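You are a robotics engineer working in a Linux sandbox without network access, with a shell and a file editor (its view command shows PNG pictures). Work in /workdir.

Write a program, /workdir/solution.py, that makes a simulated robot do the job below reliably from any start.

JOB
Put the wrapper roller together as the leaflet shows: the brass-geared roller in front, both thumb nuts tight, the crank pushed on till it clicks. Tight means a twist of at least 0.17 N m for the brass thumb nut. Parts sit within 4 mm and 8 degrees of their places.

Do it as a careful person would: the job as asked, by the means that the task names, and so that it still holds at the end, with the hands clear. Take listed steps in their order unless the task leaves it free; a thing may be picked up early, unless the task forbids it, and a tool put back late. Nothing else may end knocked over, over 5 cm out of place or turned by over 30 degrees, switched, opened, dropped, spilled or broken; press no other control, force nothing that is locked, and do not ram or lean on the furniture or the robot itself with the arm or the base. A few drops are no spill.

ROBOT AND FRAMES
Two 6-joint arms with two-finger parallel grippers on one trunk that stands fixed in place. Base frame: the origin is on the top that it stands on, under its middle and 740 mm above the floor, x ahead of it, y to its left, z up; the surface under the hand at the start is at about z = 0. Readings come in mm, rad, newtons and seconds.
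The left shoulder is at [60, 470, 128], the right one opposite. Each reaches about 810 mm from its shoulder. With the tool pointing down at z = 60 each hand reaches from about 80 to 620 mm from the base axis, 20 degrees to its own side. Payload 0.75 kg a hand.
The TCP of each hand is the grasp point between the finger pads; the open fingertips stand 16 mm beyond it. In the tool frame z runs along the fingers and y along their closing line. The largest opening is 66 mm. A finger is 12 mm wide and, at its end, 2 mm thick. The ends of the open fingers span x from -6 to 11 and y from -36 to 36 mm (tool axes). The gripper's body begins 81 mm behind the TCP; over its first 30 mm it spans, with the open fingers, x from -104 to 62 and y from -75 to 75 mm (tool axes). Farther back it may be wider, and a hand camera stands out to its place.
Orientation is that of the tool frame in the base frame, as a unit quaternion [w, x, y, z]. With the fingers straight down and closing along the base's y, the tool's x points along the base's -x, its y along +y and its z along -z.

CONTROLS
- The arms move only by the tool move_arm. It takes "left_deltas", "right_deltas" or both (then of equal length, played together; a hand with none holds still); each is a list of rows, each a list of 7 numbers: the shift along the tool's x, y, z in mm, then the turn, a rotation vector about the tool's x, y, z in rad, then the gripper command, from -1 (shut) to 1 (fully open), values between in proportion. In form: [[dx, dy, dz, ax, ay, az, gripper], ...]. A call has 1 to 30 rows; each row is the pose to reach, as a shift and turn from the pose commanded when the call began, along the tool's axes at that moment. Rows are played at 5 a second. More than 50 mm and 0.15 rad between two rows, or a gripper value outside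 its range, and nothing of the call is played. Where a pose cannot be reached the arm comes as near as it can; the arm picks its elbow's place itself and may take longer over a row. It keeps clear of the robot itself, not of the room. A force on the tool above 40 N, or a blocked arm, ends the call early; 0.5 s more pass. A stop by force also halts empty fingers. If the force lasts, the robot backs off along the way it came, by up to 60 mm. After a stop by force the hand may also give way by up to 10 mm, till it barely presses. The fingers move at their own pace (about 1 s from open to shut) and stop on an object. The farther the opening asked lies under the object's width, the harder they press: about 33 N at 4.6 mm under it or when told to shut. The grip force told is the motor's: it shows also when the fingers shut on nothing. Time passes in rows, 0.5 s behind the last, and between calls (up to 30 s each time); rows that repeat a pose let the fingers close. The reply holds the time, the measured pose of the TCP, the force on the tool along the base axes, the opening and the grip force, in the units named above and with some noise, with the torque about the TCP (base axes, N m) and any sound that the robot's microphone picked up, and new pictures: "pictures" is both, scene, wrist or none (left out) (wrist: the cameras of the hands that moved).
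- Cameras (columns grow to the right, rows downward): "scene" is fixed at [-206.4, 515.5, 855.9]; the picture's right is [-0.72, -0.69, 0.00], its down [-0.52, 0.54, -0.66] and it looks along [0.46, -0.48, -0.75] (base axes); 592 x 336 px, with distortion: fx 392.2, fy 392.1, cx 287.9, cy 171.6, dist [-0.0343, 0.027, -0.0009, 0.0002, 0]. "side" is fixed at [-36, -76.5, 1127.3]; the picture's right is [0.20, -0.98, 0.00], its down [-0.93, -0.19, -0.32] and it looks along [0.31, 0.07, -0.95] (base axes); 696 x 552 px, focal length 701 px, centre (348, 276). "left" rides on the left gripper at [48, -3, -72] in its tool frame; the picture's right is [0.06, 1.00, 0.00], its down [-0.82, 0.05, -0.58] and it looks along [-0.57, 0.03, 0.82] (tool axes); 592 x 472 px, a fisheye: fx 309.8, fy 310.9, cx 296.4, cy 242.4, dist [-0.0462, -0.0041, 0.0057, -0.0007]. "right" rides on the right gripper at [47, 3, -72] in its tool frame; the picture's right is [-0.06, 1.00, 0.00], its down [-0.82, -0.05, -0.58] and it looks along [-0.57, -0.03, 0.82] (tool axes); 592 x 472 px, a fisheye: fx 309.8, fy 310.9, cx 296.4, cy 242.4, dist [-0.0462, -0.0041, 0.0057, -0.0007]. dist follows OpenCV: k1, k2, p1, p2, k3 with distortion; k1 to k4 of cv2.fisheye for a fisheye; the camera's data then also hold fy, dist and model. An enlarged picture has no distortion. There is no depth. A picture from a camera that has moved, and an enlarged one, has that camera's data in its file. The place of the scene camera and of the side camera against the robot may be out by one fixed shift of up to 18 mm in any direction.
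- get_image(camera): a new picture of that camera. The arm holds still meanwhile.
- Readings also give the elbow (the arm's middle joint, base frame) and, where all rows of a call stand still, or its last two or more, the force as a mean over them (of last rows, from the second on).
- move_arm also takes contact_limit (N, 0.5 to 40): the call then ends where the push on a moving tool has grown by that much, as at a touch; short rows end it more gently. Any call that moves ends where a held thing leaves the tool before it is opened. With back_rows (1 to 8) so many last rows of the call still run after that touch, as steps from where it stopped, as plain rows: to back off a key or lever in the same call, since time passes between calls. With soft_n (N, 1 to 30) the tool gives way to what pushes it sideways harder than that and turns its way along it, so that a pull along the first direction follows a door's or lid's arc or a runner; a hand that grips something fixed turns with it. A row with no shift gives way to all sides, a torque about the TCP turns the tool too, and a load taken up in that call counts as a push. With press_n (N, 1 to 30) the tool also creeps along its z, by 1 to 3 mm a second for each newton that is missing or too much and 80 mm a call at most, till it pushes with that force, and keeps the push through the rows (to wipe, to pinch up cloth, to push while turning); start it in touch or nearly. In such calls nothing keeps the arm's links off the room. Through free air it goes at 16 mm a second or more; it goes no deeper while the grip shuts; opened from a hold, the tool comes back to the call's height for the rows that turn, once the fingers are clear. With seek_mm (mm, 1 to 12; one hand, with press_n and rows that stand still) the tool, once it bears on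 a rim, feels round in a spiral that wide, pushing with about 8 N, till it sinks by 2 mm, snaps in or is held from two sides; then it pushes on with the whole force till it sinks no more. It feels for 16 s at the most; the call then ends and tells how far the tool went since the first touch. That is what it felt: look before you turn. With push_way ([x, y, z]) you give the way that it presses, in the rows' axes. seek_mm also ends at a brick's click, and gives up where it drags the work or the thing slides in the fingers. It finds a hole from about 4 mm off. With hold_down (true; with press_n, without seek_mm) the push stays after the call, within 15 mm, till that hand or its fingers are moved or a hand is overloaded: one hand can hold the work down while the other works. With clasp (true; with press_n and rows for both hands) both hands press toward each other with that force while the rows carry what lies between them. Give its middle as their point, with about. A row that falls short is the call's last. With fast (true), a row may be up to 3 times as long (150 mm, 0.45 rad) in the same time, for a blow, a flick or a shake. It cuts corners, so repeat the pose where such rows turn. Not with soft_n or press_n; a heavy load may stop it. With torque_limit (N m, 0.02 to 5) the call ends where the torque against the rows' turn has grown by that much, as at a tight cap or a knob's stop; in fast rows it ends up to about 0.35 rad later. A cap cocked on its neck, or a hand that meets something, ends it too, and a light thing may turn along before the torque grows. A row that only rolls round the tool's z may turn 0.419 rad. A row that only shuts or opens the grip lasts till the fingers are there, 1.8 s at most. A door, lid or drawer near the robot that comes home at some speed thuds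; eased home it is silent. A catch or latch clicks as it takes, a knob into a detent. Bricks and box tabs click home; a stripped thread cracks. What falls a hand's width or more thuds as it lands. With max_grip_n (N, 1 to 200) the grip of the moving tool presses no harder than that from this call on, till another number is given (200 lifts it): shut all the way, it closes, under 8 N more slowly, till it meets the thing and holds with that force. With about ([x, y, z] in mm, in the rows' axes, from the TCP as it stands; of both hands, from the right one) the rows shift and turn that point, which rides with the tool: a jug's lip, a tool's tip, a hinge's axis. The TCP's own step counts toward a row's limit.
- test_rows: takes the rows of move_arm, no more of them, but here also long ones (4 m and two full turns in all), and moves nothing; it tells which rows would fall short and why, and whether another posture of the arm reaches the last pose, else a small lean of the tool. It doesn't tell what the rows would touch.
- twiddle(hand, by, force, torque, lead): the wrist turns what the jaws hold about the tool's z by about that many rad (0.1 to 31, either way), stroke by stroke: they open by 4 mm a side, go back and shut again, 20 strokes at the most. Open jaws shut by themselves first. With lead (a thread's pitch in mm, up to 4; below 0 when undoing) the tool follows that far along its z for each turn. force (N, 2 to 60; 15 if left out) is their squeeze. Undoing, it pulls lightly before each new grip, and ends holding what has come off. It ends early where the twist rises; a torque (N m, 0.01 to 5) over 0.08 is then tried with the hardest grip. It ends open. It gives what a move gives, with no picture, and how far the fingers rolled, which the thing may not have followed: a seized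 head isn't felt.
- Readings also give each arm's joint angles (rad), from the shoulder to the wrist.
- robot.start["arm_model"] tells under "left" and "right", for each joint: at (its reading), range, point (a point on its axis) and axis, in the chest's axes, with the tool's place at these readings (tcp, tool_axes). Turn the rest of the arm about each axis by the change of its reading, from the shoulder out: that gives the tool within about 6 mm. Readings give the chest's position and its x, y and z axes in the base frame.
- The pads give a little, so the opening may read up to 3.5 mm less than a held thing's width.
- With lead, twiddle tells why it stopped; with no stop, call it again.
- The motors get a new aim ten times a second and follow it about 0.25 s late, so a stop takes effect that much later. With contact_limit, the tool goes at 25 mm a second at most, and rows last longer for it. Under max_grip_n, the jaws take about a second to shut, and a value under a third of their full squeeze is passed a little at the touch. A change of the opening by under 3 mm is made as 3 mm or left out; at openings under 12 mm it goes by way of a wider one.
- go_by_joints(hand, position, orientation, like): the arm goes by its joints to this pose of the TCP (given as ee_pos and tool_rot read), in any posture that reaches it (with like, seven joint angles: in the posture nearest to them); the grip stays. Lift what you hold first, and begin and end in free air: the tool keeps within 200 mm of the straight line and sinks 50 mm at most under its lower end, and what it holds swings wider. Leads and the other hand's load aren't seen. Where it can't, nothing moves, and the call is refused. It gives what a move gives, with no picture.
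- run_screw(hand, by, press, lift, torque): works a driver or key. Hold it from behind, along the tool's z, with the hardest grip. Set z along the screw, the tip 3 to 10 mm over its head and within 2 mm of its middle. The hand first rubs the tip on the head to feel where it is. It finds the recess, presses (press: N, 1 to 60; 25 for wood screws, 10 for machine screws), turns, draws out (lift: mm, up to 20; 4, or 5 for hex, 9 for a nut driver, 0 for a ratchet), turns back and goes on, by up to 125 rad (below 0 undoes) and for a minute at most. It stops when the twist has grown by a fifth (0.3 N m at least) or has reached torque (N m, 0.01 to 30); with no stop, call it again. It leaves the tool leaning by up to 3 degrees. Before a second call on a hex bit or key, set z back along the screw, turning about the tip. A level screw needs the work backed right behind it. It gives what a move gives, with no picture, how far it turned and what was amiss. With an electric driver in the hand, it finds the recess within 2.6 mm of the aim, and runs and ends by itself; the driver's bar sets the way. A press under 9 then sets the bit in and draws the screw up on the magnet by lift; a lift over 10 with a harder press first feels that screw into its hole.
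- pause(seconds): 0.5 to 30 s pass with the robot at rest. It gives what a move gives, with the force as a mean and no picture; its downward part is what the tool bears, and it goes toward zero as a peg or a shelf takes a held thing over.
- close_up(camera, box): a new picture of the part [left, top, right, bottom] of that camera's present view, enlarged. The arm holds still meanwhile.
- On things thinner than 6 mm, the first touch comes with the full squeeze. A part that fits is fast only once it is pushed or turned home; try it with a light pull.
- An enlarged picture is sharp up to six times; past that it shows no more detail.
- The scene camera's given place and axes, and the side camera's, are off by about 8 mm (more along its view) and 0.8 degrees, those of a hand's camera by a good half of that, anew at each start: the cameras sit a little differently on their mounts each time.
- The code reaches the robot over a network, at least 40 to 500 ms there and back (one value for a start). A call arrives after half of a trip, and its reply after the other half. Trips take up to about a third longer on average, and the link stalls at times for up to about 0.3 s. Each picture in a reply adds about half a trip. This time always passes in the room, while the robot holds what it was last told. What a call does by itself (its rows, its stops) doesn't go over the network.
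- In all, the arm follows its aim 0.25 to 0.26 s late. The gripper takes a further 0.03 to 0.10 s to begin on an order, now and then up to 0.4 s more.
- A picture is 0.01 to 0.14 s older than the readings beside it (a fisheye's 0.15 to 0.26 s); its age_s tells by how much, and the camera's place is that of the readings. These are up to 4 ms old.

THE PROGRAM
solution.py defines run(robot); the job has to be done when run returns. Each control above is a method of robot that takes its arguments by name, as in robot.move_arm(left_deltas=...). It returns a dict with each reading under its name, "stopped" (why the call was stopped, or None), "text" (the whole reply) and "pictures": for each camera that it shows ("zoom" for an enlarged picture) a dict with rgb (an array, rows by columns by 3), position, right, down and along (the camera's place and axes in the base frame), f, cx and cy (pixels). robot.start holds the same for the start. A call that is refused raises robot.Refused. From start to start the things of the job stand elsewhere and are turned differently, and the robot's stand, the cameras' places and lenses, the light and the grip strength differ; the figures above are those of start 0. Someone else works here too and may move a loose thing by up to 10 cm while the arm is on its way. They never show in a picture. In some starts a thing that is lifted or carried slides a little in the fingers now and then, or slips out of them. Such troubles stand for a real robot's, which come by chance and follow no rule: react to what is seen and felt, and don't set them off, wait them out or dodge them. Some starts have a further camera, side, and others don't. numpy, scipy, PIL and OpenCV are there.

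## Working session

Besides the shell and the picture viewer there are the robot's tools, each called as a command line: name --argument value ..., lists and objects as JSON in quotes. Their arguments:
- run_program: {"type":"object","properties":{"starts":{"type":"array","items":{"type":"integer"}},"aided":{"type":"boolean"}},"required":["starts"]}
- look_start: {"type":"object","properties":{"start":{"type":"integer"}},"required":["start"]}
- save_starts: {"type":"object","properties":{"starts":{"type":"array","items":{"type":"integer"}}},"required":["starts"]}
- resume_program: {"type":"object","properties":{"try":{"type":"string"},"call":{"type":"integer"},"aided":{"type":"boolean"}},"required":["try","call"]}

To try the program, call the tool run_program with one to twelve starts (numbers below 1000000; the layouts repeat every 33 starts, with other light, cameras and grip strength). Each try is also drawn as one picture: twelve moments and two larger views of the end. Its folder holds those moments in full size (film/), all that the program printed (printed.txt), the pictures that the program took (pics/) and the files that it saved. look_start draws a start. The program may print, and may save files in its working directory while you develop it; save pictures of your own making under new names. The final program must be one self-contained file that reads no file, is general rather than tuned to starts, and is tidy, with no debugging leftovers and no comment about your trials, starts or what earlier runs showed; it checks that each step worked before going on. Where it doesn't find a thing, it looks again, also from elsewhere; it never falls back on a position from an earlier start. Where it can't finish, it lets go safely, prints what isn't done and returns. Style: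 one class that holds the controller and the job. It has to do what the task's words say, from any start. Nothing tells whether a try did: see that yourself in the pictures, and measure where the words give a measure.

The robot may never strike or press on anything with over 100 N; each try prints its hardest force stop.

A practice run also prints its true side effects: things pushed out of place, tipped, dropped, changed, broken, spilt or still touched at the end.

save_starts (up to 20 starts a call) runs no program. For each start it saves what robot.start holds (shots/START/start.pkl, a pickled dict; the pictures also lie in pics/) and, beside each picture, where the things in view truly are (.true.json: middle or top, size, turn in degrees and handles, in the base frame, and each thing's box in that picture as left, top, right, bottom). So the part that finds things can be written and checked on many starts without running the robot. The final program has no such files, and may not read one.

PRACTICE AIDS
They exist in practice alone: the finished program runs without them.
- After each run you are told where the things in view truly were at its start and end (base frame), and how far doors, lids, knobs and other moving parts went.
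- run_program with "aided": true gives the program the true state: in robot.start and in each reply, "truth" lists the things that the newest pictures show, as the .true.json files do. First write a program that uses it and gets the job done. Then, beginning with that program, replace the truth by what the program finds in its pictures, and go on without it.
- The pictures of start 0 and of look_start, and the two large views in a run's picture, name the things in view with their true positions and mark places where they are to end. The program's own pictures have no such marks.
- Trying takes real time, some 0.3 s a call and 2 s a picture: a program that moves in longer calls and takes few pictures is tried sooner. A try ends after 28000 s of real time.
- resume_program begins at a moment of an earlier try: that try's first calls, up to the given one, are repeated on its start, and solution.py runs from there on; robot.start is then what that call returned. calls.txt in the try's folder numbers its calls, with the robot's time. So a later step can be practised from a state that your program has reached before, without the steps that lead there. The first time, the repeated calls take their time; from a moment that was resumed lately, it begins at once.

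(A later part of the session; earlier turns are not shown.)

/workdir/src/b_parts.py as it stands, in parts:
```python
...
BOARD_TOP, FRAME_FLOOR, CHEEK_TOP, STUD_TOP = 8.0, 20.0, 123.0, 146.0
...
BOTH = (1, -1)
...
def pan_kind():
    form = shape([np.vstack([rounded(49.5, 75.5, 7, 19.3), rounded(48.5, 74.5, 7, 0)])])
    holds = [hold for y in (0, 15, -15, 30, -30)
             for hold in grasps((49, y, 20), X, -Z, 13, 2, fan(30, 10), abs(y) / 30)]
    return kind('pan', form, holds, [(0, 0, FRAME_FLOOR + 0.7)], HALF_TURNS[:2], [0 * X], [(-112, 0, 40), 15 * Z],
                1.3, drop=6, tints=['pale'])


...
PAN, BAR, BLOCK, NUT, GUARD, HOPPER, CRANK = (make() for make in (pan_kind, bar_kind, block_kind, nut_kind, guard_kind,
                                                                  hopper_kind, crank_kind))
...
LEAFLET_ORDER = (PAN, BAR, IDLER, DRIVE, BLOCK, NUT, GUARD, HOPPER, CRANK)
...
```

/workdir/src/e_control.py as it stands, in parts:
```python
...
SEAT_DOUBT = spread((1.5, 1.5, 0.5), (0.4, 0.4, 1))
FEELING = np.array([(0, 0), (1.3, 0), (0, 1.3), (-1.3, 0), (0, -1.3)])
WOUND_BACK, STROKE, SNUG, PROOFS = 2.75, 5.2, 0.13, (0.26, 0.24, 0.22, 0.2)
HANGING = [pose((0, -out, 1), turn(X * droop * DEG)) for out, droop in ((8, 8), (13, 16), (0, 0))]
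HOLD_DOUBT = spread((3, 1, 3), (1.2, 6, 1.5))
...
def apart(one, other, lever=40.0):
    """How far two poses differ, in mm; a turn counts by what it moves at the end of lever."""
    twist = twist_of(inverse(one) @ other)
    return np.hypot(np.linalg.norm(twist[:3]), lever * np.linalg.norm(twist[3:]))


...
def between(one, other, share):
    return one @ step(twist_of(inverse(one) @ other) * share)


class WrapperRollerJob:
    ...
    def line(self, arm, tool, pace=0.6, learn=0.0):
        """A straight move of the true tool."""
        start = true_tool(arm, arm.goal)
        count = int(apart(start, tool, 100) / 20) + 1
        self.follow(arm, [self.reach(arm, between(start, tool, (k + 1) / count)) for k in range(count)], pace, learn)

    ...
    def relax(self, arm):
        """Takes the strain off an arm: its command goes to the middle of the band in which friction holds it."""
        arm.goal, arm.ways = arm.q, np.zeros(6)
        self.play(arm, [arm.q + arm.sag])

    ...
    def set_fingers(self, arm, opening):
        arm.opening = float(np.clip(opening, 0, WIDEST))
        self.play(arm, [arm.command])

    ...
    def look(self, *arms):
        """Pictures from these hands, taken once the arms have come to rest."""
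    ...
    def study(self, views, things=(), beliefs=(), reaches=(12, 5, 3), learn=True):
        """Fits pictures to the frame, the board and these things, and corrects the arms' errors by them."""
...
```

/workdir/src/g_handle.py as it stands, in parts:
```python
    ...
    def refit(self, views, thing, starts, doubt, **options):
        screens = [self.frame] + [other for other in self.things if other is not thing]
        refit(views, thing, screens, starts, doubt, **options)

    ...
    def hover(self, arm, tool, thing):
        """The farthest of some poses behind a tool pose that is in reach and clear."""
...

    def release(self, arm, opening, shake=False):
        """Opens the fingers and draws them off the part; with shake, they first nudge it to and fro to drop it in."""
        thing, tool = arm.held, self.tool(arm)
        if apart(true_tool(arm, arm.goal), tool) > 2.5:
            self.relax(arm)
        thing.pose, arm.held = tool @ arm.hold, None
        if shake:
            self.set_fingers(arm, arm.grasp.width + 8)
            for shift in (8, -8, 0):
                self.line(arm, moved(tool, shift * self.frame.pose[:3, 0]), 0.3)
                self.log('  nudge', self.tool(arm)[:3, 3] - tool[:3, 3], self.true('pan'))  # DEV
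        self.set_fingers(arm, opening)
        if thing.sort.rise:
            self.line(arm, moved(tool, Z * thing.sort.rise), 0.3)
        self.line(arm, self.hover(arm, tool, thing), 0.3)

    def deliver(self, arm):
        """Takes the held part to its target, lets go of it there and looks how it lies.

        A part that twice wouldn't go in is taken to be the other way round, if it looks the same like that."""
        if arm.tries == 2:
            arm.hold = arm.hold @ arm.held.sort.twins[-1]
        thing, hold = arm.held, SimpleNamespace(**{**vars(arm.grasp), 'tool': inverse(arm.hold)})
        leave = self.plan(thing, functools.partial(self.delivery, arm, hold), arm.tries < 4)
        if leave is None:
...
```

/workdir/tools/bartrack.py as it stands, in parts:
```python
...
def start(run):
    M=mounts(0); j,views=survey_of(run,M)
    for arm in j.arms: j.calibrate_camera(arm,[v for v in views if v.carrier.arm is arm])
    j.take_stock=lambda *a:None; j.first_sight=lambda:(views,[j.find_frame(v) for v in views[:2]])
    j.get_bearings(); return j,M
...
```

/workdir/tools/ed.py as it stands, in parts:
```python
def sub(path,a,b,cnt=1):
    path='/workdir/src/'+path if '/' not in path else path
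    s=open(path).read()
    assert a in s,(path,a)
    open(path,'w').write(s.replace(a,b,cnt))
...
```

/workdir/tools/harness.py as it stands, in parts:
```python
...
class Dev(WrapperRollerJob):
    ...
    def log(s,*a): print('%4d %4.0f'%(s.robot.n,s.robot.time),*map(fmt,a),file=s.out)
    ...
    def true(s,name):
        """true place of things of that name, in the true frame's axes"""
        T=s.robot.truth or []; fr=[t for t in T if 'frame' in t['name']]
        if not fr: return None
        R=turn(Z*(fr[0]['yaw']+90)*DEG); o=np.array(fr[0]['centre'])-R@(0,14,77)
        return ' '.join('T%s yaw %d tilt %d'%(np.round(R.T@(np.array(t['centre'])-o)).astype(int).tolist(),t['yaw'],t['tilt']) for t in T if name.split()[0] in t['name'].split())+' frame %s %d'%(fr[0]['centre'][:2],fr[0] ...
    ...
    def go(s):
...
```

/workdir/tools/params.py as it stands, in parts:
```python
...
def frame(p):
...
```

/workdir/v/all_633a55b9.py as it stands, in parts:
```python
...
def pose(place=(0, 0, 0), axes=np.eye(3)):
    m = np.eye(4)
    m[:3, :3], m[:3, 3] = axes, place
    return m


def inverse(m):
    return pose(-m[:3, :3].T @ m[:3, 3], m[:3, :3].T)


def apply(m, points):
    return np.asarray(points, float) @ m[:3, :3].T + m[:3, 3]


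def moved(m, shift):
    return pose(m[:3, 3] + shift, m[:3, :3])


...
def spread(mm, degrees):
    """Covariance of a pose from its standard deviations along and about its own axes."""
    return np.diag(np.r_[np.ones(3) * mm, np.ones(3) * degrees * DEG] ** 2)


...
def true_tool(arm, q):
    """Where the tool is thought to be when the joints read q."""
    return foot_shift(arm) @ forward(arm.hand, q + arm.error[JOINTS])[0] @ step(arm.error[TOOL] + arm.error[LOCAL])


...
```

```bash
cd /workdir
for f in runs/0{38,41,44,58}_*/log.txt; do echo -n "$(echo $f | cut -d/ -f2) "; grep -E "nudge" $f | head -3 | sed -E 's/.*nudge \[([-0-9.]+) [-0-9.]+ ([-0-9.]+)\] T\[([-0-9]+), [-0-9]+, ([0-9]+).*/\1(\3,\4)/' | tr '\n' ' '; grep -E "left at pan" $f | tail -1 | sed -E 's/.*free/free/; s/frame.*//'; echo; done | grep -v '^$' | cut -c1-200
```

```text
038_start11 4.73(2,31) -5.56(-1,31) -0.21(-1,31) free 0.93 [-1.8 0.4 21.5 -0.8 0.2 179.9] seat 0.93 151 [-1.8 0.5 21.4 -0.6 0.2 180.0] T[-1, 1, 31] yaw 90 tilt 0 
038_start4 4.80(1,31) -4.81(-1,31) 0.04(-1,31) free 0.93 [-1.5 -1.4 21.7 -0.2 0.5 179.9] seat 0.94 151 [-1.5 -1.3 21.5 -0.2 0.4 180.0] T[-1, -1, 31] yaw -90 tilt 0 
038_start5 4.25(1,31) -5.88(-1,31) -0.20(-1,31) free 0.89 [-1.4 1.1 22.0 0.4 -0.3 -179.9] seat 0.92 188 [-1.4 1.1 21.8 0.4 -0.1 -179.9] T[-1, 2, 31] yaw -90 tilt 0 
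038_start9 4.83(2,31) -5.23(-1,31) -0.56(-1,31) free 0.94 [-1.4 -0.4 21.6 0.4 -0.7 -179.9] seat 0.94 151 [-1.4 -0.3 21.4 0.3 -0.5 -179.9] T[-1, 0, 31] yaw 90 tilt 0 
041_start118 4.48(2,31) -4.98(-1,31) -1.49(-1,31) free 0.95 [-1.6 0.4 21.7 -0.5 -0.2 179.7] seat 0.95 176 [-1.6 0.4 21.6 -0.4 -0.1 179.7] T[-1, 0, 31] yaw -90 tilt 0 
041_start134 6.20(4,34) -5.67(0,31) -1.91(-1,31) free 0.95 [-0.9 -0.5 21.6 0.1 -0.2 0.3] seat 0.94 154 [-0.9 -0.3 21.4 -0.0 -0.2 0.3] T[-1, 0, 31] yaw 90 tilt 0 
041_start138 4.25(2,31) -6.14(-1,31) -2.02(-1,31) free 0.93 [-1.5 0.4 21.9 0.8 -0.7 -179.9] seat 0.94 156 [-1.5 0.4 21.8 0.6 -0.6 -179.9] T[-1, 1, 31] yaw -90 tilt 0 
041_start140 4.15(1,31) -6.06(-1,31) -2.56(-1,31) free 0.95 [-1.6 -0.3 21.2 0.2 0.0 -0.1] seat 0.95 152 [-1.6 -0.3 21.1 0.1 -0.0 -0.1] T[-1, 0, 31] yaw 90 tilt 0 
041_start142 4.45(1,31) -4.35(-1,31) -0.18(-1,31) free 0.98 [-1.7 0.3 20.8 0.2 0.8 -0.3] seat 0.98 146 [-1.6 0.2 20.7 0.2 0.6 -0.3] T[-1, 1, 31] yaw -90 tilt 0 
041_start145 4.45(1,31) -5.07(-1,31) -2.88(-1,31) free 0.94 [-1.3 1.1 21.4 -0.1 -0.1 -0.4] seat 0.95 138 [-1.2 0.9 21.3 -0.0 -0.1 -0.4] T[-1, 2, 31] yaw -90 tilt 0 
041_start146 4.73(2,31) -4.59(0,31) 0.40(-1,31) free 0.90 [-1.4 0.1 21.7 0.9 -0.0 -180.0] seat 0.90 150 [-1.4 0.3 21.5 0.6 -0.2 -180.0] T[-1, 1, 31] yaw 90 tilt 0 
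041_start147 4.23(1,31) -5.27(-1,31) -0.43(-1,31) free 0.97 [-1.4 -1.5 21.1 0.2 0.3 -0.6] seat 0.96 162 [-1.4 -1.5 21.1 0.1 0.2 -0.6] T[-1, -1, 31] yaw -90 tilt 0 
041_start157 4.68(1,31) -5.45(-1,31) -1.09(-1,31) free 0.97 [-2.0 -0.3 21.3 0.0 -0.3 -180.0] seat 0.97 145 [-1.9 -0.3 21.2 0.0 -0.3 -180.0] T[-1, 0, 31] yaw -90 tilt 0 
041_start158 4.71(2,31) -6.05(-1,31) -0.39(-1,31) free 0.96 [-1.7 1.4 22.0 -0.2 -0.2 0.1] seat 0.97 155 [-1.7 1.4 21.9 -0.1 -0.2 0.1] T[-1, 2, 31] yaw 90 tilt 0 
044_start198 4.20(2,31) -6.22(-1,31) -0.47(-1,31) free 0.96 [-1.5 0.1 21.1 0.0 0.1 0.2] seat 0.96 150 [-1.5 0.2 21.0 -0.0 0.0 0.2] T[-1, 0, 31] yaw 90 tilt 0 
044_start199 6.34(4,34) -4.55(1,31) 1.23(0,31) free 0.94 [-0.3 -0.5 21.7 -0.1 -0.0 -0.1] seat 0.94 159 [-0.3 -0.4 21.5 -0.0 -0.0 -0.1] T[0, 0, 31] yaw 90 tilt 0 
044_start201 4.36(2,31) -5.16(-1,31) -1.94(-1,31) free 0.94 [-1.2 -1.5 21.4 -0.2 -0.3 -0.3] seat 0.95 188 [-1.2 -1.5 21.4 -0.2 -0.2 -0.3] T[-1, -2, 31] yaw -90 tilt 0 
044_start205 4.78(2,31) -6.15(-1,31) -1.55(-2,31) free 0.94 [-1.8 -0.2 21.4 -0.2 -0.0 0.1] seat 0.94 152 [-1.7 -0.1 21.3 -0.1 -0.1 0.1] T[-1, 0, 31] yaw -90 tilt 0 
044_start210 5.07(1,31) -4.98(-2,31) -2.10(-2,31) free 0.88 [-1.5 0.8 22.6 -0.8 -0.7 -179.8] seat 0.88 199 [-1.4 0.8 22.2 -0.1 -0.3 -179.8] T[-2, 1, 31] yaw -90 tilt 0 
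044_start222 4.40(2,31) -5.65(-1,31) 1.00(-1,31) free 0.93 [-1.8 -0.1 21.2 -0.1 -0.4 -0.0] seat 0.95 156 [-1.8 -0.1 21.1 -0.1 -0.3 0.0] T[-1, 1, 31] yaw -90 tilt 0 
044_start225 4.78(1,31) -4.71(-2,31) -2.72(-2,31) free 0.95 [-1.8 -0.6 21.9 0.2 -0.2 -179.9] seat 0.95 156 [-1.8 -0.5 21.7 0.2 -0.2 -179.9] T[-2, 0, 31] yaw 90 tilt 0 
044_start226 4.30(1,31) -5.97(-1,31) -2.08(-1,31) free 0.94 [-1.8 -0.9 21.8 0.9 -0.4 -180.0] seat 0.95 164 [-1.8 -1.0 21.6 0.7 -0.2 -179.9] T[-1, -1, 31] yaw -90 tilt 0 
044_start227 3.75(2,31) -6.10(-1,31) -0.10(-1,31) free 0.97 [-2.0 1.0 21.2 0.2 -0.0 -0.1] seat 0.97 184 [-1.9 1.0 21.1 0.2 -0.0 -0.1] T[-1, 1, 31] yaw -90 tilt 0 
044_start228 4.44(1,31) -5.73(-1,31) -0.80(-1,31) free 0.95 [-1.8 0.0 21.4 0.5 -0.1 -180.0] seat 0.96 166 [-1.8 0.0 21.3 0.3 -0.0 -180.0] T[-1, 0, 31] yaw -90 tilt 0 
044_start229 5.46(2,31) -4.84(-1,31) 0.23(-1,31) free 0.95 [-1.8 1.0 21.6 -0.2 -0.1 179.8] seat 0.96 196 [-1.8 1.0 21.5 -0.2 -0.1 179.8] T[-1, 1, 31] yaw 90 tilt 0 
044_start230 5.48(1,31) -4.65(-1,31) -1.01(-1,31) free 0.96 [-2.2 0.2 21.4 -0.7 0.2 -180.0] seat 0.96 157 [-2.2 0.4 21.2 -0.5 -0.1 -180.0] T[-1, 0, 31] yaw 90 tilt 0 
058_start336 6.13(1,31) -3.99(-1,31) 0.06(-1,31) free 0.87 [-1.4 -2.3 22.2 -0.5 1.0 -179.7] seat 0.87 180 [-1.3 -1.5 21.8 -0.0 0.5 -179.7] T[-1, -1, 31] yaw -90 tilt 0 
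058_start363 4.72(2,31) -5.57(-1,31) -0.47(-1,31) free 0.93 [-1.8 0.6 21.1 -0.0 -0.1 0.1] seat 0.93 158 [-1.8 0.6 21.0 -0.0 -0.1 0.1] T[-1, 0, 31] yaw 90 tilt 0 
058_start376 4.41(4,34) -4.36(2,34) -1.60(1,34) free 0.96 [0.8 -1.3 24.2 0.1 -2.9 -1.0] seat 0.92 142 [0.3 -2.3 22.8 0.3 -1.2 -1.0] T[1, -1, 34] yaw -91 tilt 3 
058_start378 5.63(4,34) -5.95(-1,31) -1.91(-1,31) free 0.98 [-1.9 -1.4 21.1 0.1 0.7 -0.2] seat 0.98 160 [-1.8 -1.4 21.0 0.0 0.5 -0.3] T[-1, -1, 31] yaw -90 tilt 0 
```

```bash
cd /workdir && sed -n '/DELIVER pan/,/left at pan/p' runs/058_start376/log.txt | grep -v study | cut -c1-200 | tail -28; python3 tools/show.py 058_start376 100 101 2>&1 | tail -2
```

```text
  63  134     step 98.79 [-0.25 -0.07 0.14] [0.04 -0.32 0.18] [-5.90 11.80 -1.90]
  64  135     step 90.79 [0.87 0.96 0.53] [0.04 -0.32 0.18] [-5.60 11.40 -2.00]
  65  136     step 82.79 [0.01 -0.01 -0.33] [-0.04 -0.74 -0.18] [-6.40 13.00 -1.80]
  66  137     step 74.79 [0.89 0.38 -0.38] [-0.04 -0.74 -0.18] [-6.30 12.70 -2.30]
  67  138     step 66.79 [0.01 0.27 -0.18] [-0.03 -0.93 -0.09] [-7.90 12.60 -1.30]
  68  139     step 58.79 [-0.14 0.20 -0.63] [-0.03 -0.93 -0.09] [-6.80 13.40 -1.80]
  69  140     step 50.79 [0.57 0.32 -0.09] [0.05 -1.01 0.23] [-7.40 12.90 -2.90]
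  70  141     step 42.79 [-0.28 -0.28 -0.11] [0.05 -1.01 0.23] [-8.00 13.50 -0.80]
  71  142     step 34.79 [0.52 -0.23 0.15] [0.05 -1.01 0.23] [-8.30 14.30 -2.50]
  72  143     step 26.79 [-0.23 -0.43 0.17] [0.05 -1.01 0.23] [-8.60 14.50 -3.20]
  73  144     step 18.79 [-0.09 0.47 -0.93] [0.03 -0.80 0.15] [-8.70 14.20 -4.20]
  74  145     step 10.79 [0.79 0.13 0.23] [0.12 -1.05 0.57] [-9.60 15.80 -2.40]
  75  146     step 2.79 [-0.12 0.05 -0.98] [0.07 -1.17 0.34] [-10.70 15.30 -2.00]
  76  148     step 0.58 [-0.15 -0.47 -0.24] [0.17 -1.21 0.79] [-11.30 14.80 -2.20]
  79  149   hold [-1.3 -3.6 -1.7 0.9 0.2 -1.1] 2.20 at [-3.5 -0.6 45.9 0.4 1.5 0.3] T[-1, 0, 46] yaw -90 tilt 1 frame [415.0, -36.0] -90
  83  157   align 3.65 1.15
  84  158     step 11.06 [-0.19 -1.08 -0.74] [0.38 0.24 0.00] [2.80 -3.40 1.80]
  85  159     step 6.06 [-0.46 -0.52 -0.26] [0.46 0.81 0.00] [6.90 -11.80 1.20]
  86  160     step 1.06 [-0.02 -0.75 1.03] [0.69 1.07 0.00] [6.70 -9.80 6.00]
  87  162     step -0.55 [-0.25 -0.48 3.97] [0.63 1.54 0.00] [6.00 -11.10 -0.20]
  88  163     step -3.47 [0.16 -0.81 5.48] [0.59 1.99 0.00] [3.20 -3.50 1.80]
  89  164     step -4.99 [0.23 -0.34 7.00] [0.34 2.61 0.00] [8.80 -15.60 1.70]
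  90  165     step -6.50 [0.33 -0.31 8.54] [0.02 3.02 0.00] [9.00 -14.60 2.50]
  90  165   short 2.05 T[3, 0, 34] yaw -90 tilt 3 frame [415.0, -36.0] -90
  93  169   nudge [4.41 -0.57 2.14] T[4, 0, 34] yaw -90 tilt 3 frame [415.0, -36.0] -90
  94  171   nudge [-4.36 0.22 2.01] T[2, -1, 34] yaw -90 tilt 3 frame [415.0, -36.0] -90
  95  172   nudge [-1.60 0.34 1.63] T[1, -1, 34] yaw -91 tilt 3 frame [415.0, -36.0] -90
 101  180   left at pan free 0.96 [0.8 -1.3 24.2 0.1 -2.9 -1.0] seat 0.92 142 [0.3 -2.3 22.8 0.3 -1.2 -1.0] T[1, -1, 34] yaw -91 tilt 3 frame [415.0, -36.0] -90
```

```bash
cd /workdir && for f in runs/0{38,41,44,58}_*/log.txt; do sed -n '/DELIVER pan/,/nudge/p' $f | grep -E "hold|short" | tail -2 | sed -E 's/.* at \[([-0-9.]+) .*T\[([-0-9]+),.*/est \1 true \2/; s/.*short ([-0-9.]+) T\[([-0-9]+), [-0-9]+, ([0-9]+).*/ short \1 x \2 z \3/' | tr '\n' ' '; echo; done | awk 'NF>8{print $2,$4,$6,$8,$10}' | tr '\n' '|'
```

```text
-1.0 0 0.09 0 33|-0.0 0 -1.01 0 32|0.2 0 0.24 1 33|0.1 1 0.53 0 34|2.1 2 -0.05 1 33|-0.6 0 -0.50 2 34|-0.6 0 -0.21 1 35|-0.1 1 0.39 1 34|0.7 0 0.53 0 33|0.0 1 -1.33 0 32|-0.1 0 0.84 1 35|-0.9 0 -0.35 1 33|1.0 1 -0.41 0 33|-1.2 -1 0.84 1 33|0.5 1 -1.24 1 32|-0.6 0 0.66 2 35|2.1 3 0.56 1 34|1.1 2 -2.21 1 31|0.1 0 -1.19 0 31|2.0 3 0.82 1 38|0.2 1 -0.06 -1 32|0.1 1 -0.37 1 33|1.0 2 0.35 1 33|-0.2 0 0.94 1 36|2.6 3 -1.48 0 31|-0.7 -1 -0.67 -1 33|0.3 -1 -1.30 -1 32|-0.2 0 0.57 1 33|-3.5 -1 2.05 3 34|0.9 2 -0.98 2 34|
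```

```bash
cd /workdir && python3 - <<'EOF'
import sys; sys.path.insert(0,'tools')
from ed import *
between('g_handle.py',"    def release(self","    def deliver(self",'''    def shake_down(self, arm, pan, tool):
        """Nudges the pan to and fro with loosened fingers, then downhill for as long as it leans on a rail."""
        self.set_fingers(arm, arm.grasp.width + 8)
        ways = BOTH
        for nudge in NUDGES:
            for way in (*ways, 0):
                self.line(arm, moved(tool, way * nudge * self.frame.pose[:3, 0]), 0.3)
                self.log('  nudge', self.tool(arm)[:3, 3] - tool[:3, 3], self.true('pan'))  # DEV
            views = self.look(*self.arms)
            self.study(views, learn=False)
            self.refit(views, pan, [self.frame.pose @ PAN.seats[0]], spread(3, 4))
            lean = pan.pose[:3, 2] @ self.frame.pose[:3, 0]
            self.log('  lean', lean / DEG, pan.support, inverse(self.frame.pose) @ pan.pose, self.true('pan'))  # DEV
            if abs(lean) < 1.7 * DEG:
                break
            ways = [np.sign(lean)]

    def release(self, arm, opening, shake=False):
        """Opens the fingers and draws them off the part; with shake, they first shake it down."""
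        thing, tool = arm.held, self.tool(arm)
        if apart(true_tool(arm, arm.goal), tool) > 2.5:
            self.relax(arm)
        thing.pose, arm.held = tool @ arm.hold, None
        if shake:
            self.shake_down(arm, thing, tool)
        self.set_fingers(arm, opening)
        if thing.sort.rise:
            self.line(arm, moved(tool, Z * thing.sort.rise), 0.3)
        self.line(arm, self.hover(arm, tool, thing), 0.3)

''')
sub('e_control.py',"""FEELING = np.array([(0, 0), (1.3, 0), (0, 1.3), (-1.3, 0), (0, -1.3)])
""","""FEELING = np.array([(0, 0), (1.3, 0), (0, 1.3), (-1.3, 0), (0, -1.3)])
NUDGES = 8, 11, 14
""")
sub('b_parts.py',"[(0, 0, FRAME_FLOOR + 0.7)]","[(-0.5, 0, FRAME_FLOOR + 0.7)]")
EOF
cat > solution.py <<'EOF'
import sys; sys.path.insert(0,'/workdir/tools')
import lib
from harness import *
def run(robot):
    s=(3.0,-4.0,2.5)[int(robot.start['left_ee_pos'][0]*10)%3]
    lib.PAN.seats[:]=[pose((s,0,20.7))]
    lib.NUDGES=(2,11,14)
    lib.LEAFLET_ORDER=lib.LEAFLET_ORDER[:1]
    Dev(robot).go()
EOF
```

```text
(no output)
```

run_program --starts '[376,378,134,199,363]' --aided true

```text
start 376: the program ran to its end; ended at 288 s after 149 calls; force stops 0; side effects: none; picture: runs/059_start376/film.png
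truly, at the start (base frame, mm): steel flour pan middle [236.0, 322.0, 18.0], turned 83.0 degrees; white wiper bar middle [515.0, -340.0, 23.0], turned -90.0 degrees; drive roller middle [490.0, 231.0, 25.0], turned 0.0 degrees; blue bearing block middle [271.0, -36.0, 23.0], turned -22.0 degrees; white wiper bar middle [470.0, -340.0, 23.0], turned -90.0 degrees; idler roller middle [420.0, 242.0, 25.0], turned 0.0 degrees; blue bearing block middle [128.0, -178.0, 15.0], turned -40.0 degrees; yellow hopper middle [272.0, -462.0, 30.0], turned -108.0 degrees; grey gear guard middle [375.0, -245.0, 58.0], turned -90.0 degrees; brass thumb nut middle [275.0, -135.0, 17.0], turned -90.0 degrees; brass thumb nut middle [288.0, -199.0, 17.0], turned -89.0 degrees; crank middle [400.0, -367.0, 19.0], turned 0.0 degrees; red roller frame middle [415.0, -36.0, 77.0], turned -90.0 degrees; green drying board middle [385.0, -50.0, 11.0], turned -90.0 degrees; wrapper roller leaflet middle [640.0, -50.0, 133.0], turned -90.0 degrees
truly, at the end (base frame, mm): steel flour pan middle [416.0, -50.0, 31.0], turned 90.0 degrees; white wiper bar middle [515.0, -340.0, 23.0], turned -90.0 degrees; drive roller middle [490.0, 230.0, 25.0], turned 0.0 degrees; blue bearing block middle [271.0, -36.0, 23.0], turned -22.0 degrees; white wiper bar middle [470.0, -340.0, 23.0], turned -90.0 degrees; idler roller middle [420.0, 241.0, 25.0], turned 0.0 degrees; blue bearing block middle [128.0, -178.0, 15.0], turned -40.0 degrees; yellow hopper middle [272.0, -462.0, 30.0], turned -108.0 degrees; grey gear guard middle [375.0, -245.0, 58.0], turned -90.0 degrees; brass thumb nut middle [275.0, -135.0, 17.0], turned -90.0 degrees; brass thumb nut middle [288.0, -199.0, 17.0], turned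 -89.0 degrees; crank middle [400.0, -368.0, 19.0], turned 0.0 degrees; delivery label middle [295.0, -700.0, 75.0], turned -90.0 degrees; label feeder middle [321.0, -700.0, 38.0], turned -90.0 degrees; prawn dumpling pack middle [125.0, -715.0, 20.0], turned -87.0 degrees
Mishap: the pan is not in its seat
Mishap: the fingers did not shut on the pan
Mishap: the fingers did not shut on the pan
The wrapper roller is put together.
calls 149 pics 32 real 333 cpu 44

start 378: the program ran to its end; ended at 164 s after 96 calls; force stops 0; side effects: none; picture: runs/059_start378/film.png
truly, at the start (base frame, mm): steel flour pan middle [256.0, 292.0, 18.0], turned 77.0 degrees; white wiper bar middle [465.0, -340.0, 23.0], turned -90.0 degrees; drive roller middle [440.0, 231.0, 25.0], turned 0.0 degrees; blue bearing block middle [116.0, -180.0, 15.0], turned 168.0 degrees; white wiper bar middle [271.0, -451.0, 23.0], turned -94.0 degrees; idler roller middle [370.0, 242.0, 25.0], turned 0.0 degrees; blue bearing block middle [145.0, -70.0, 15.0], turned -172.0 degrees; yellow hopper middle [142.0, -306.0, 27.0], turned 170.0 degrees; grey gear guard middle [325.0, -245.0, 58.0], turned -90.0 degrees; brass thumb nut middle [229.0, -162.0, 17.0], turned 56.0 degrees; brass thumb nut middle [225.0, -205.0, 17.0], turned -90.0 degrees; crank middle [350.0, -367.0, 19.0], turned 0.0 degrees; red roller frame middle [365.0, -36.0, 77.0], turned -90.0 degrees; green drying board middle [335.0, -50.0, 11.0], turned -90.0 degrees; wrapper roller leaflet middle [591.0, -42.0, 133.0], turned -89.0 degrees
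truly, at the end (base frame, mm): steel flour pan middle [368.0, -51.0, 34.0], turned -90.0 degrees; white wiper bar middle [465.0, -340.0, 23.0], turned -90.0 degrees; drive roller middle [440.0, 231.0, 25.0], turned 0.0 degrees; blue bearing block middle [116.0, -180.0, 15.0], turned 168.0 degrees; white wiper bar middle [271.0, -451.0, 23.0], turned -94.0 degrees; idler roller middle [370.0, 242.0, 25.0], turned 0.0 degrees; blue bearing block middle [145.0, -70.0, 15.0], turned -172.0 degrees; yellow hopper middle [142.0, -306.0, 27.0], turned 170.0 degrees; grey gear guard middle [325.0, -245.0, 58.0], turned -90.0 degrees; brass thumb nut middle [229.0, -162.0, 17.0], turned 56.0 degrees; brass thumb nut middle [225.0, -205.0, 17.0], turned -90.0 degrees; crank middle [350.0, -367.0, 19.0], turned 0.0 degrees; delivery label middle [245.0, -700.0, 75.0], turned -90.0 degrees; label feeder middle [271.0, -700.0, 38.0], turned -90.0 degrees; prawn dumpling pack middle [75.0, -715.0, 20.0], turned -87.0 degrees
The wrapper roller is put together.
calls 96 pics 19 real 202 cpu 28

start 134: the program ran to its end; ended at 148 s after 100 calls; force stops 0; side effects: none; picture: runs/059_start134/film.png
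truly, at the start (base frame, mm): steel flour pan middle [293.0, 260.0, 18.0], turned -166.0 degrees; white wiper bar middle [515.0, -290.0, 23.0], turned -90.0 degrees; drive roller middle [490.0, 281.0, 25.0], turned 0.0 degrees; blue bearing block middle [202.0, 8.0, 15.0], turned 73.0 degrees; white wiper bar middle [470.0, -290.0, 23.0], turned -90.0 degrees; idler roller middle [420.0, 292.0, 25.0], turned 0.0 degrees; blue bearing block middle [224.0, 87.0, 19.0], turned -127.0 degrees; yellow hopper middle [208.0, -327.0, 26.0], turned 89.0 degrees; grey gear guard middle [375.0, -195.0, 58.0], turned -90.0 degrees; brass thumb nut middle [295.0, -109.0, 17.0], turned -118.0 degrees; brass thumb nut middle [275.0, -155.0, 17.0], turned -90.0 degrees; crank middle [400.0, -317.0, 19.0], turned 0.0 degrees; delivery label middle [295.0, -650.0, 75.0], turned -90.0 degrees; label feeder middle [321.0, -650.0, 38.0], turned -90.0 degrees; red roller frame middle [415.0, 14.0, 77.0], turned -90.0 degrees; green drying board middle [385.0, 0.0, 11.0], turned -90.0 degrees
truly, at the end (base frame, mm): steel flour pan middle [412.0, -1.0, 34.0], turned -90.0 degrees; white wiper bar middle [515.0, -290.0, 23.0], turned -90.0 degrees; drive roller middle [490.0, 280.0, 25.0], turned 0.0 degrees; blue bearing block middle [202.0, 8.0, 15.0], turned 73.0 degrees; white wiper bar middle [470.0, -290.0, 23.0], turned -90.0 degrees; idler roller middle [420.0, 291.0, 25.0], turned 0.0 degrees; blue bearing block middle [224.0, 87.0, 19.0], turned -127.0 degrees; yellow hopper middle [208.0, -327.0, 26.0], turned 89.0 degrees; grey gear guard middle [375.0, -195.0, 58.0], turned -90.0 degrees; brass thumb nut middle [295.0, -109.0, 17.0], turned -118.0 degrees; brass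 thumb nut middle [275.0, -155.0, 17.0], turned -90.0 degrees; crank middle [400.0, -318.0, 19.0], turned 0.0 degrees; delivery label middle [295.0, -650.0, 75.0], turned -90.0 degrees; label feeder middle [321.0, -650.0, 38.0], turned -90.0 degrees; prawn dumpling pack middle [125.0, -665.0, 20.0], turned -87.0 degrees; chicken dumpling pack middle [25.0, -665.0, 20.0], turned -87.0 degrees
The wrapper roller is put together.
calls 100 pics 19 real 197 cpu 26

start 199: the program ran to its end; ended at 160 s after 101 calls; force stops 0; side effects: none; picture: runs/059_start199/film.png
truly, at the start (base frame, mm): steel flour pan middle [241.0, 323.0, 18.0], turned -166.0 degrees; white wiper bar middle [515.0, -290.0, 23.0], turned -90.0 degrees; drive roller middle [490.0, 281.0, 25.0], turned 0.0 degrees; blue bearing block middle [172.0, -135.0, 15.0], turned -54.0 degrees; white wiper bar middle [470.0, -290.0, 23.0], turned -90.0 degrees; idler roller middle [420.0, 292.0, 25.0], turned 0.0 degrees; blue bearing block middle [169.0, 82.0, 15.0], turned -106.0 degrees; yellow hopper middle [208.0, -315.0, 26.0], turned -119.0 degrees; grey gear guard middle [375.0, -195.0, 58.0], turned -90.0 degrees; brass thumb nut middle [265.0, -43.0, 17.0], turned -132.0 degrees; brass thumb nut middle [279.0, -183.0, 17.0], turned -178.0 degrees; crank middle [400.0, -317.0, 19.0], turned 0.0 degrees; red roller frame middle [415.0, 14.0, 77.0], turned -90.0 degrees; green drying board middle [385.0, 0.0, 11.0], turned -90.0 degrees; wrapper roller leaflet middle [637.0, 0.0, 133.0], turned -90.0 degrees
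truly, at the end (base frame, mm): steel flour pan middle [416.0, 0.0, 31.0], turned -90.0 degrees; white wiper bar middle [515.0, -290.0, 23.0], turned -90.0 degrees; drive roller middle [490.0, 281.0, 25.0], turned 0.0 degrees; blue bearing block middle [172.0, -135.0, 15.0], turned -54.0 degrees; white wiper bar middle [470.0, -290.0, 23.0], turned -90.0 degrees; idler roller middle [420.0, 292.0, 25.0], turned 0.0 degrees; blue bearing block middle [169.0, 82.0, 15.0], turned -106.0 degrees; yellow hopper middle [208.0, -315.0, 26.0], turned -119.0 degrees; grey gear guard middle [375.0, -195.0, 58.0], turned -90.0 degrees; brass thumb nut middle [265.0, -43.0, 17.0], turned -132.0 degrees; brass thumb nut middle [279.0, -183.0, 17.0], turned -178.0 degrees; crank middle [400.0, -317.0, 19.0], turned 0.0 degrees; delivery label middle [295.0, -650.0, 75.0], turned -90.0 degrees; label feeder middle [321.0, -650.0, 38.0], turned -90.0 degrees; prawn dumpling pack middle [125.0, -665.0, 20.0], turned -87.0 degrees; chicken dumpling pack middle [25.0, -665.0, 20.0], turned -87.0 degrees
The wrapper roller is put together.
calls 101 pics 23 real 210 cpu 28

start 363: the program ran to its end; ended at 162 s after 99 calls; force stops 0; side effects: none; picture: runs/059_start363/film.png
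truly, at the start (base frame, mm): steel flour pan middle [225.0, 285.0, 18.0], turned -153.0 degrees; white wiper bar middle [515.0, -290.0, 23.0], turned -90.0 degrees; drive roller middle [490.0, 281.0, 25.0], turned 0.0 degrees; blue bearing block middle [294.0, 120.0, 23.0], turned -177.0 degrees; white wiper bar middle [558.0, -355.0, 4.0], turned 87.0 degrees; idler roller middle [420.0, 292.0, 25.0], turned 0.0 degrees; blue bearing block middle [225.0, 32.0, 19.0], turned 83.0 degrees; yellow hopper middle [179.0, -300.0, 26.0], turned -51.0 degrees; grey gear guard middle [375.0, -195.0, 58.0], turned -90.0 degrees; brass thumb nut middle [275.0, -85.0, 17.0], turned -90.0 degrees; brass thumb nut middle [269.0, -139.0, 17.0], turned -77.0 degrees; crank middle [400.0, -317.0, 19.0], turned 0.0 degrees; red roller frame middle [415.0, 14.0, 77.0], turned -90.0 degrees; green drying board middle [385.0, 0.0, 11.0], turned -90.0 degrees; wrapper roller leaflet middle [640.0, 68.0, 133.0], turned -90.0 degrees
truly, at the end (base frame, mm): steel flour pan middle [410.0, 0.0, 34.0], turned 90.0 degrees; white wiper bar middle [515.0, -290.0, 23.0], turned -90.0 degrees; drive roller middle [490.0, 280.0, 25.0], turned 0.0 degrees; blue bearing block middle [294.0, 120.0, 23.0], turned -176.0 degrees; white wiper bar middle [558.0, -355.0, 4.0], turned 87.0 degrees; idler roller middle [420.0, 291.0, 25.0], turned 0.0 degrees; blue bearing block middle [225.0, 32.0, 19.0], turned 83.0 degrees; yellow hopper middle [179.0, -300.0, 26.0], turned -51.0 degrees; grey gear guard middle [375.0, -195.0, 58.0], turned -90.0 degrees; brass thumb nut middle [275.0, -85.0, 17.0], turned -90.0 degrees; brass thumb nut middle [269.0, -139.0, 17.0], turned -77.0 degrees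; crank middle [400.0, -318.0, 19.0], turned 0.0 degrees; delivery label middle [295.0, -650.0, 75.0], turned -90.0 degrees; label feeder middle [321.0, -650.0, 38.0], turned -90.0 degrees; prawn dumpling pack middle [125.0, -665.0, 20.0], turned -87.0 degrees; chicken dumpling pack middle [25.0, -665.0, 20.0], turned -87.0 degrees
The wrapper roller is put together.
calls 99 pics 19 real 209 cpu 27
```

```bash
cd /workdir && for s in 376 378 134 199 363; do echo == $s; grep -E "short|  lean|left at|TROUBLE|nudge" runs/059_start$s/log.txt | sed 's/frame \[.*//; s/yaw [-0-9]* //' | cut -c1-170; done
```

```text
== 376
  80  149   short -0.35 T[3, 0, 34] tilt 3 
  83  153   nudge [-0.64 0.60 0.43] T[3, 0, 34] tilt 3 
  84  154   nudge [-1.25 -1.06 2.82] T[3, 0, 34] tilt 3 
  85  155   nudge [-2.22 -0.36 1.47] T[3, 0, 34] tilt 3 
  88  157   lean -4.68 0.85 [2.6 -1.1 22.1 1.1 -4.7 -0.6] T[3, 0, 34] tilt 3 
  89  159   nudge [-7.75 1.02 2.63] T[-1, 0, 31] tilt 0 
  90  161   nudge [-3.13 -0.15 3.24] T[-1, 1, 31] tilt 0 
  93  162   lean -0.38 0.90 [-2.6 -0.0 21.2 -0.5 -0.4 1.4] T[-1, 1, 31] tilt 0 
  99  171   left at pan free 0.92 [-1.4 0.0 21.2 -0.5 0.2 179.7] seat 0.94 142 [-1.4 -0.1 21.2 -0.5 0.1 179.7] T[-1, 1, 31] tilt 0 
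 103  176   left at pan free 0.91 [-1.8 0.4 21.3 0.3 0.0 -180.0] seat 0.94 126 [-1.8 0.3 21.1 0.2 0.0 -180.0] T[-1, 1, 31] tilt 0 
 103  176 TROUBLE the pan is not in its seat
 117  210 TROUBLE the fingers did not shut on the pan
 137  255 TROUBLE the fingers did not shut on the pan
== 378
  80  139   short 0.69 T[3, -1, 34] tilt 2 
  82  141   nudge [1.19 0.76 0.22] T[3, -1, 34] tilt 3 
  83  142   nudge [0.01 -1.35 0.36] T[3, -1, 34] tilt 3 
  84  143   nudge [-1.04 -0.57 -0.74] T[3, -1, 34] tilt 3 
  87  144   lean -1.37 0.97 [2.6 -1.0 23.6 0.4 -1.4 -0.3] T[3, -1, 34] tilt 3 
  93  151   left at pan free 0.97 [2.7 -1.1 23.7 0.1 -1.3 -0.4] seat 0.97 163 [2.7 -1.0 23.4 0.3 -1.0 -0.4] T[3, -1, 34] tilt 3 
== 134
  82  123   short 1.09 T[-2, -2, 36] tilt 0 
  85  126   nudge [-0.37 -0.34 2.38] T[-3, -1, 34] tilt 3 
  86  127   nudge [-2.41 -1.95 3.22] T[-3, -1, 34] tilt 3 
  87  128   nudge [-3.20 -0.96 2.96] T[-3, -1, 34] tilt 3 
  90  129   lean 1.24 0.84 [-3.7 2.7 21.8 0.4 1.2 0.6] T[-3, -1, 34] tilt 3 
  96  135   left at pan free 0.95 [-3.5 -0.5 23.0 3.0 -0.8 179.9] seat 0.92 182 [-3.0 0.8 21.5 -0.3 0.4 -179.9] T[-3, -1, 34] tilt 3 
== 199
  75  127   short -0.01 T[2, 2, 35] tilt 2 
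  77  129   nudge [3.58 1.90 0.53] T[3, 2, 34] tilt 3 
  78  130   nudge [-0.31 0.69 2.05] T[4, 2, 34] tilt 3 
  79  131   nudge [-0.02 2.44 1.86] T[4, 2, 34] tilt 3 
  82  132   lean -2.32 0.73 [3.6 2.3 23.9 0.2 -2.3 0.4] T[4, 2, 34] tilt 3 
  83  134   nudge [-7.50 0.52 1.97] T[-2, 1, 31] tilt 0 
  84  136   nudge [0.67 2.43 1.33] T[0, 1, 31] tilt 0 
  87  137   lean 1.74 0.78 [-1.1 -4.1 24.1 0.1 1.7 0.0] T[0, 1, 31] tilt 0 
  88  139   nudge [3.07 -0.91 -0.13] T[2, 0, 31] tilt 0 
  89  140   nudge [0.81 0.50 2.41] T[1, 0, 31] tilt 0 
  92  141   lean -1.11 0.77 [1.4 0.0 21.8 0.9 -1.1 0.3] T[1, 0, 31] tilt 0 
  98  148   left at pan free 0.88 [2.1 0.6 20.3 2.5 0.0 -179.9] seat 0.86 188 [1.9 -0.0 20.9 1.0 0.0 -179.8] T[1, 0, 31] tilt 0 
== 363
  81  136   short 2.01 T[-4, -2, 36] tilt 0 
  84  139   nudge [-0.31 0.96 0.99] T[-5, 0, 34] tilt 3 
  85  140   nudge [-1.13 -0.41 1.03] T[-5, 0, 34] tilt 3 
  86  141   nudge [-1.01 1.32 0.52] T[-5, 0, 34] tilt 3 
  89  142   lean 1.56 0.89 [-4.8 1.6 22.9 0.1 1.6 0.3] T[-5, 0, 34] tilt 3 
  95  149   left at pan free 0.94 [-4.9 0.0 23.2 0.6 1.9 0.4] seat 0.93 190 [-4.4 -0.1 21.9 0.5 0.2 0.5] T[-5, 0, 34] tilt 3 
```

```bash
cd /workdir && python3 - <<'EOF'
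import sys; sys.path.insert(0,'tools')
from ed import *
between('g_handle.py',"    def shake_down(self","    def release(self",'''    def shake_down(self, arm, pan, tool):
        """Nudges the pan to and fro with loosened fingers, then downhill for as long as it is seen to sit on a rail.

        Its shift and its lean there add up at a point far below it, by which that is told."""
        self.set_fingers(arm, arm.grasp.width + 8)
        ways = BOTH
        for nudge in NUDGES:
            for way in (*ways, 0):
                self.line(arm, moved(tool, way * nudge * self.frame.pose[:3, 0]), 0.3)
                self.log('  nudge', self.tool(arm)[:3, 3] - tool[:3, 3], self.true('pan'))  # DEV
            views = self.look(*self.arms)
            self.study(views, learn=False)
            self.refit(views, pan, [self.frame.pose @ PAN.seats[0]], spread(3, 4))
            uphill = apply(inverse(self.frame.pose) @ pan.pose, -60 * Z)[0] + 0.5
            self.log('  lean', uphill, pan.support, inverse(self.frame.pose) @ pan.pose, self.true('pan'))  # DEV
            if abs(uphill) < 3:
                break
            ways = [-np.sign(uphill)]

''')
sub('g_handle.py',"""            self.refit(views, pan, [self.frame.pose @ PAN.seats[0]], spread(3, 4))
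            uphill = apply(inverse(self.frame.pose) @ pan.pose, -60 * Z)[0] + 0.5
""","""            seat = self.frame.pose @ PAN.seats[0]
            self.refit(views, pan, [seat], spread(3, 4))
            uphill = apply(inverse(seat) @ pan.pose, -60 * Z)[0]
""")
sub('e_control.py',"NUDGES = 8, 11, 14","NUDGES = 10, 11, 13")
EOF
cat > solution.py <<'EOF'
import sys; sys.path.insert(0,'/workdir/tools')
import lib
from harness import *
class Test(Dev):
    def tool_for(s,arm,target,offset):
        return moved(super().tool_for(arm,target,offset),X*s.bias*(target.seat is not None))
def run(robot):
    Test.bias=(3.5,-3.5,3.0)[int(robot.start['left_ee_pos'][0]*10)%3]
    lib.LEAFLET_ORDER=lib.LEAFLET_ORDER[:1]
    Test(robot).go()
EOF
```

```text
(no output)
```

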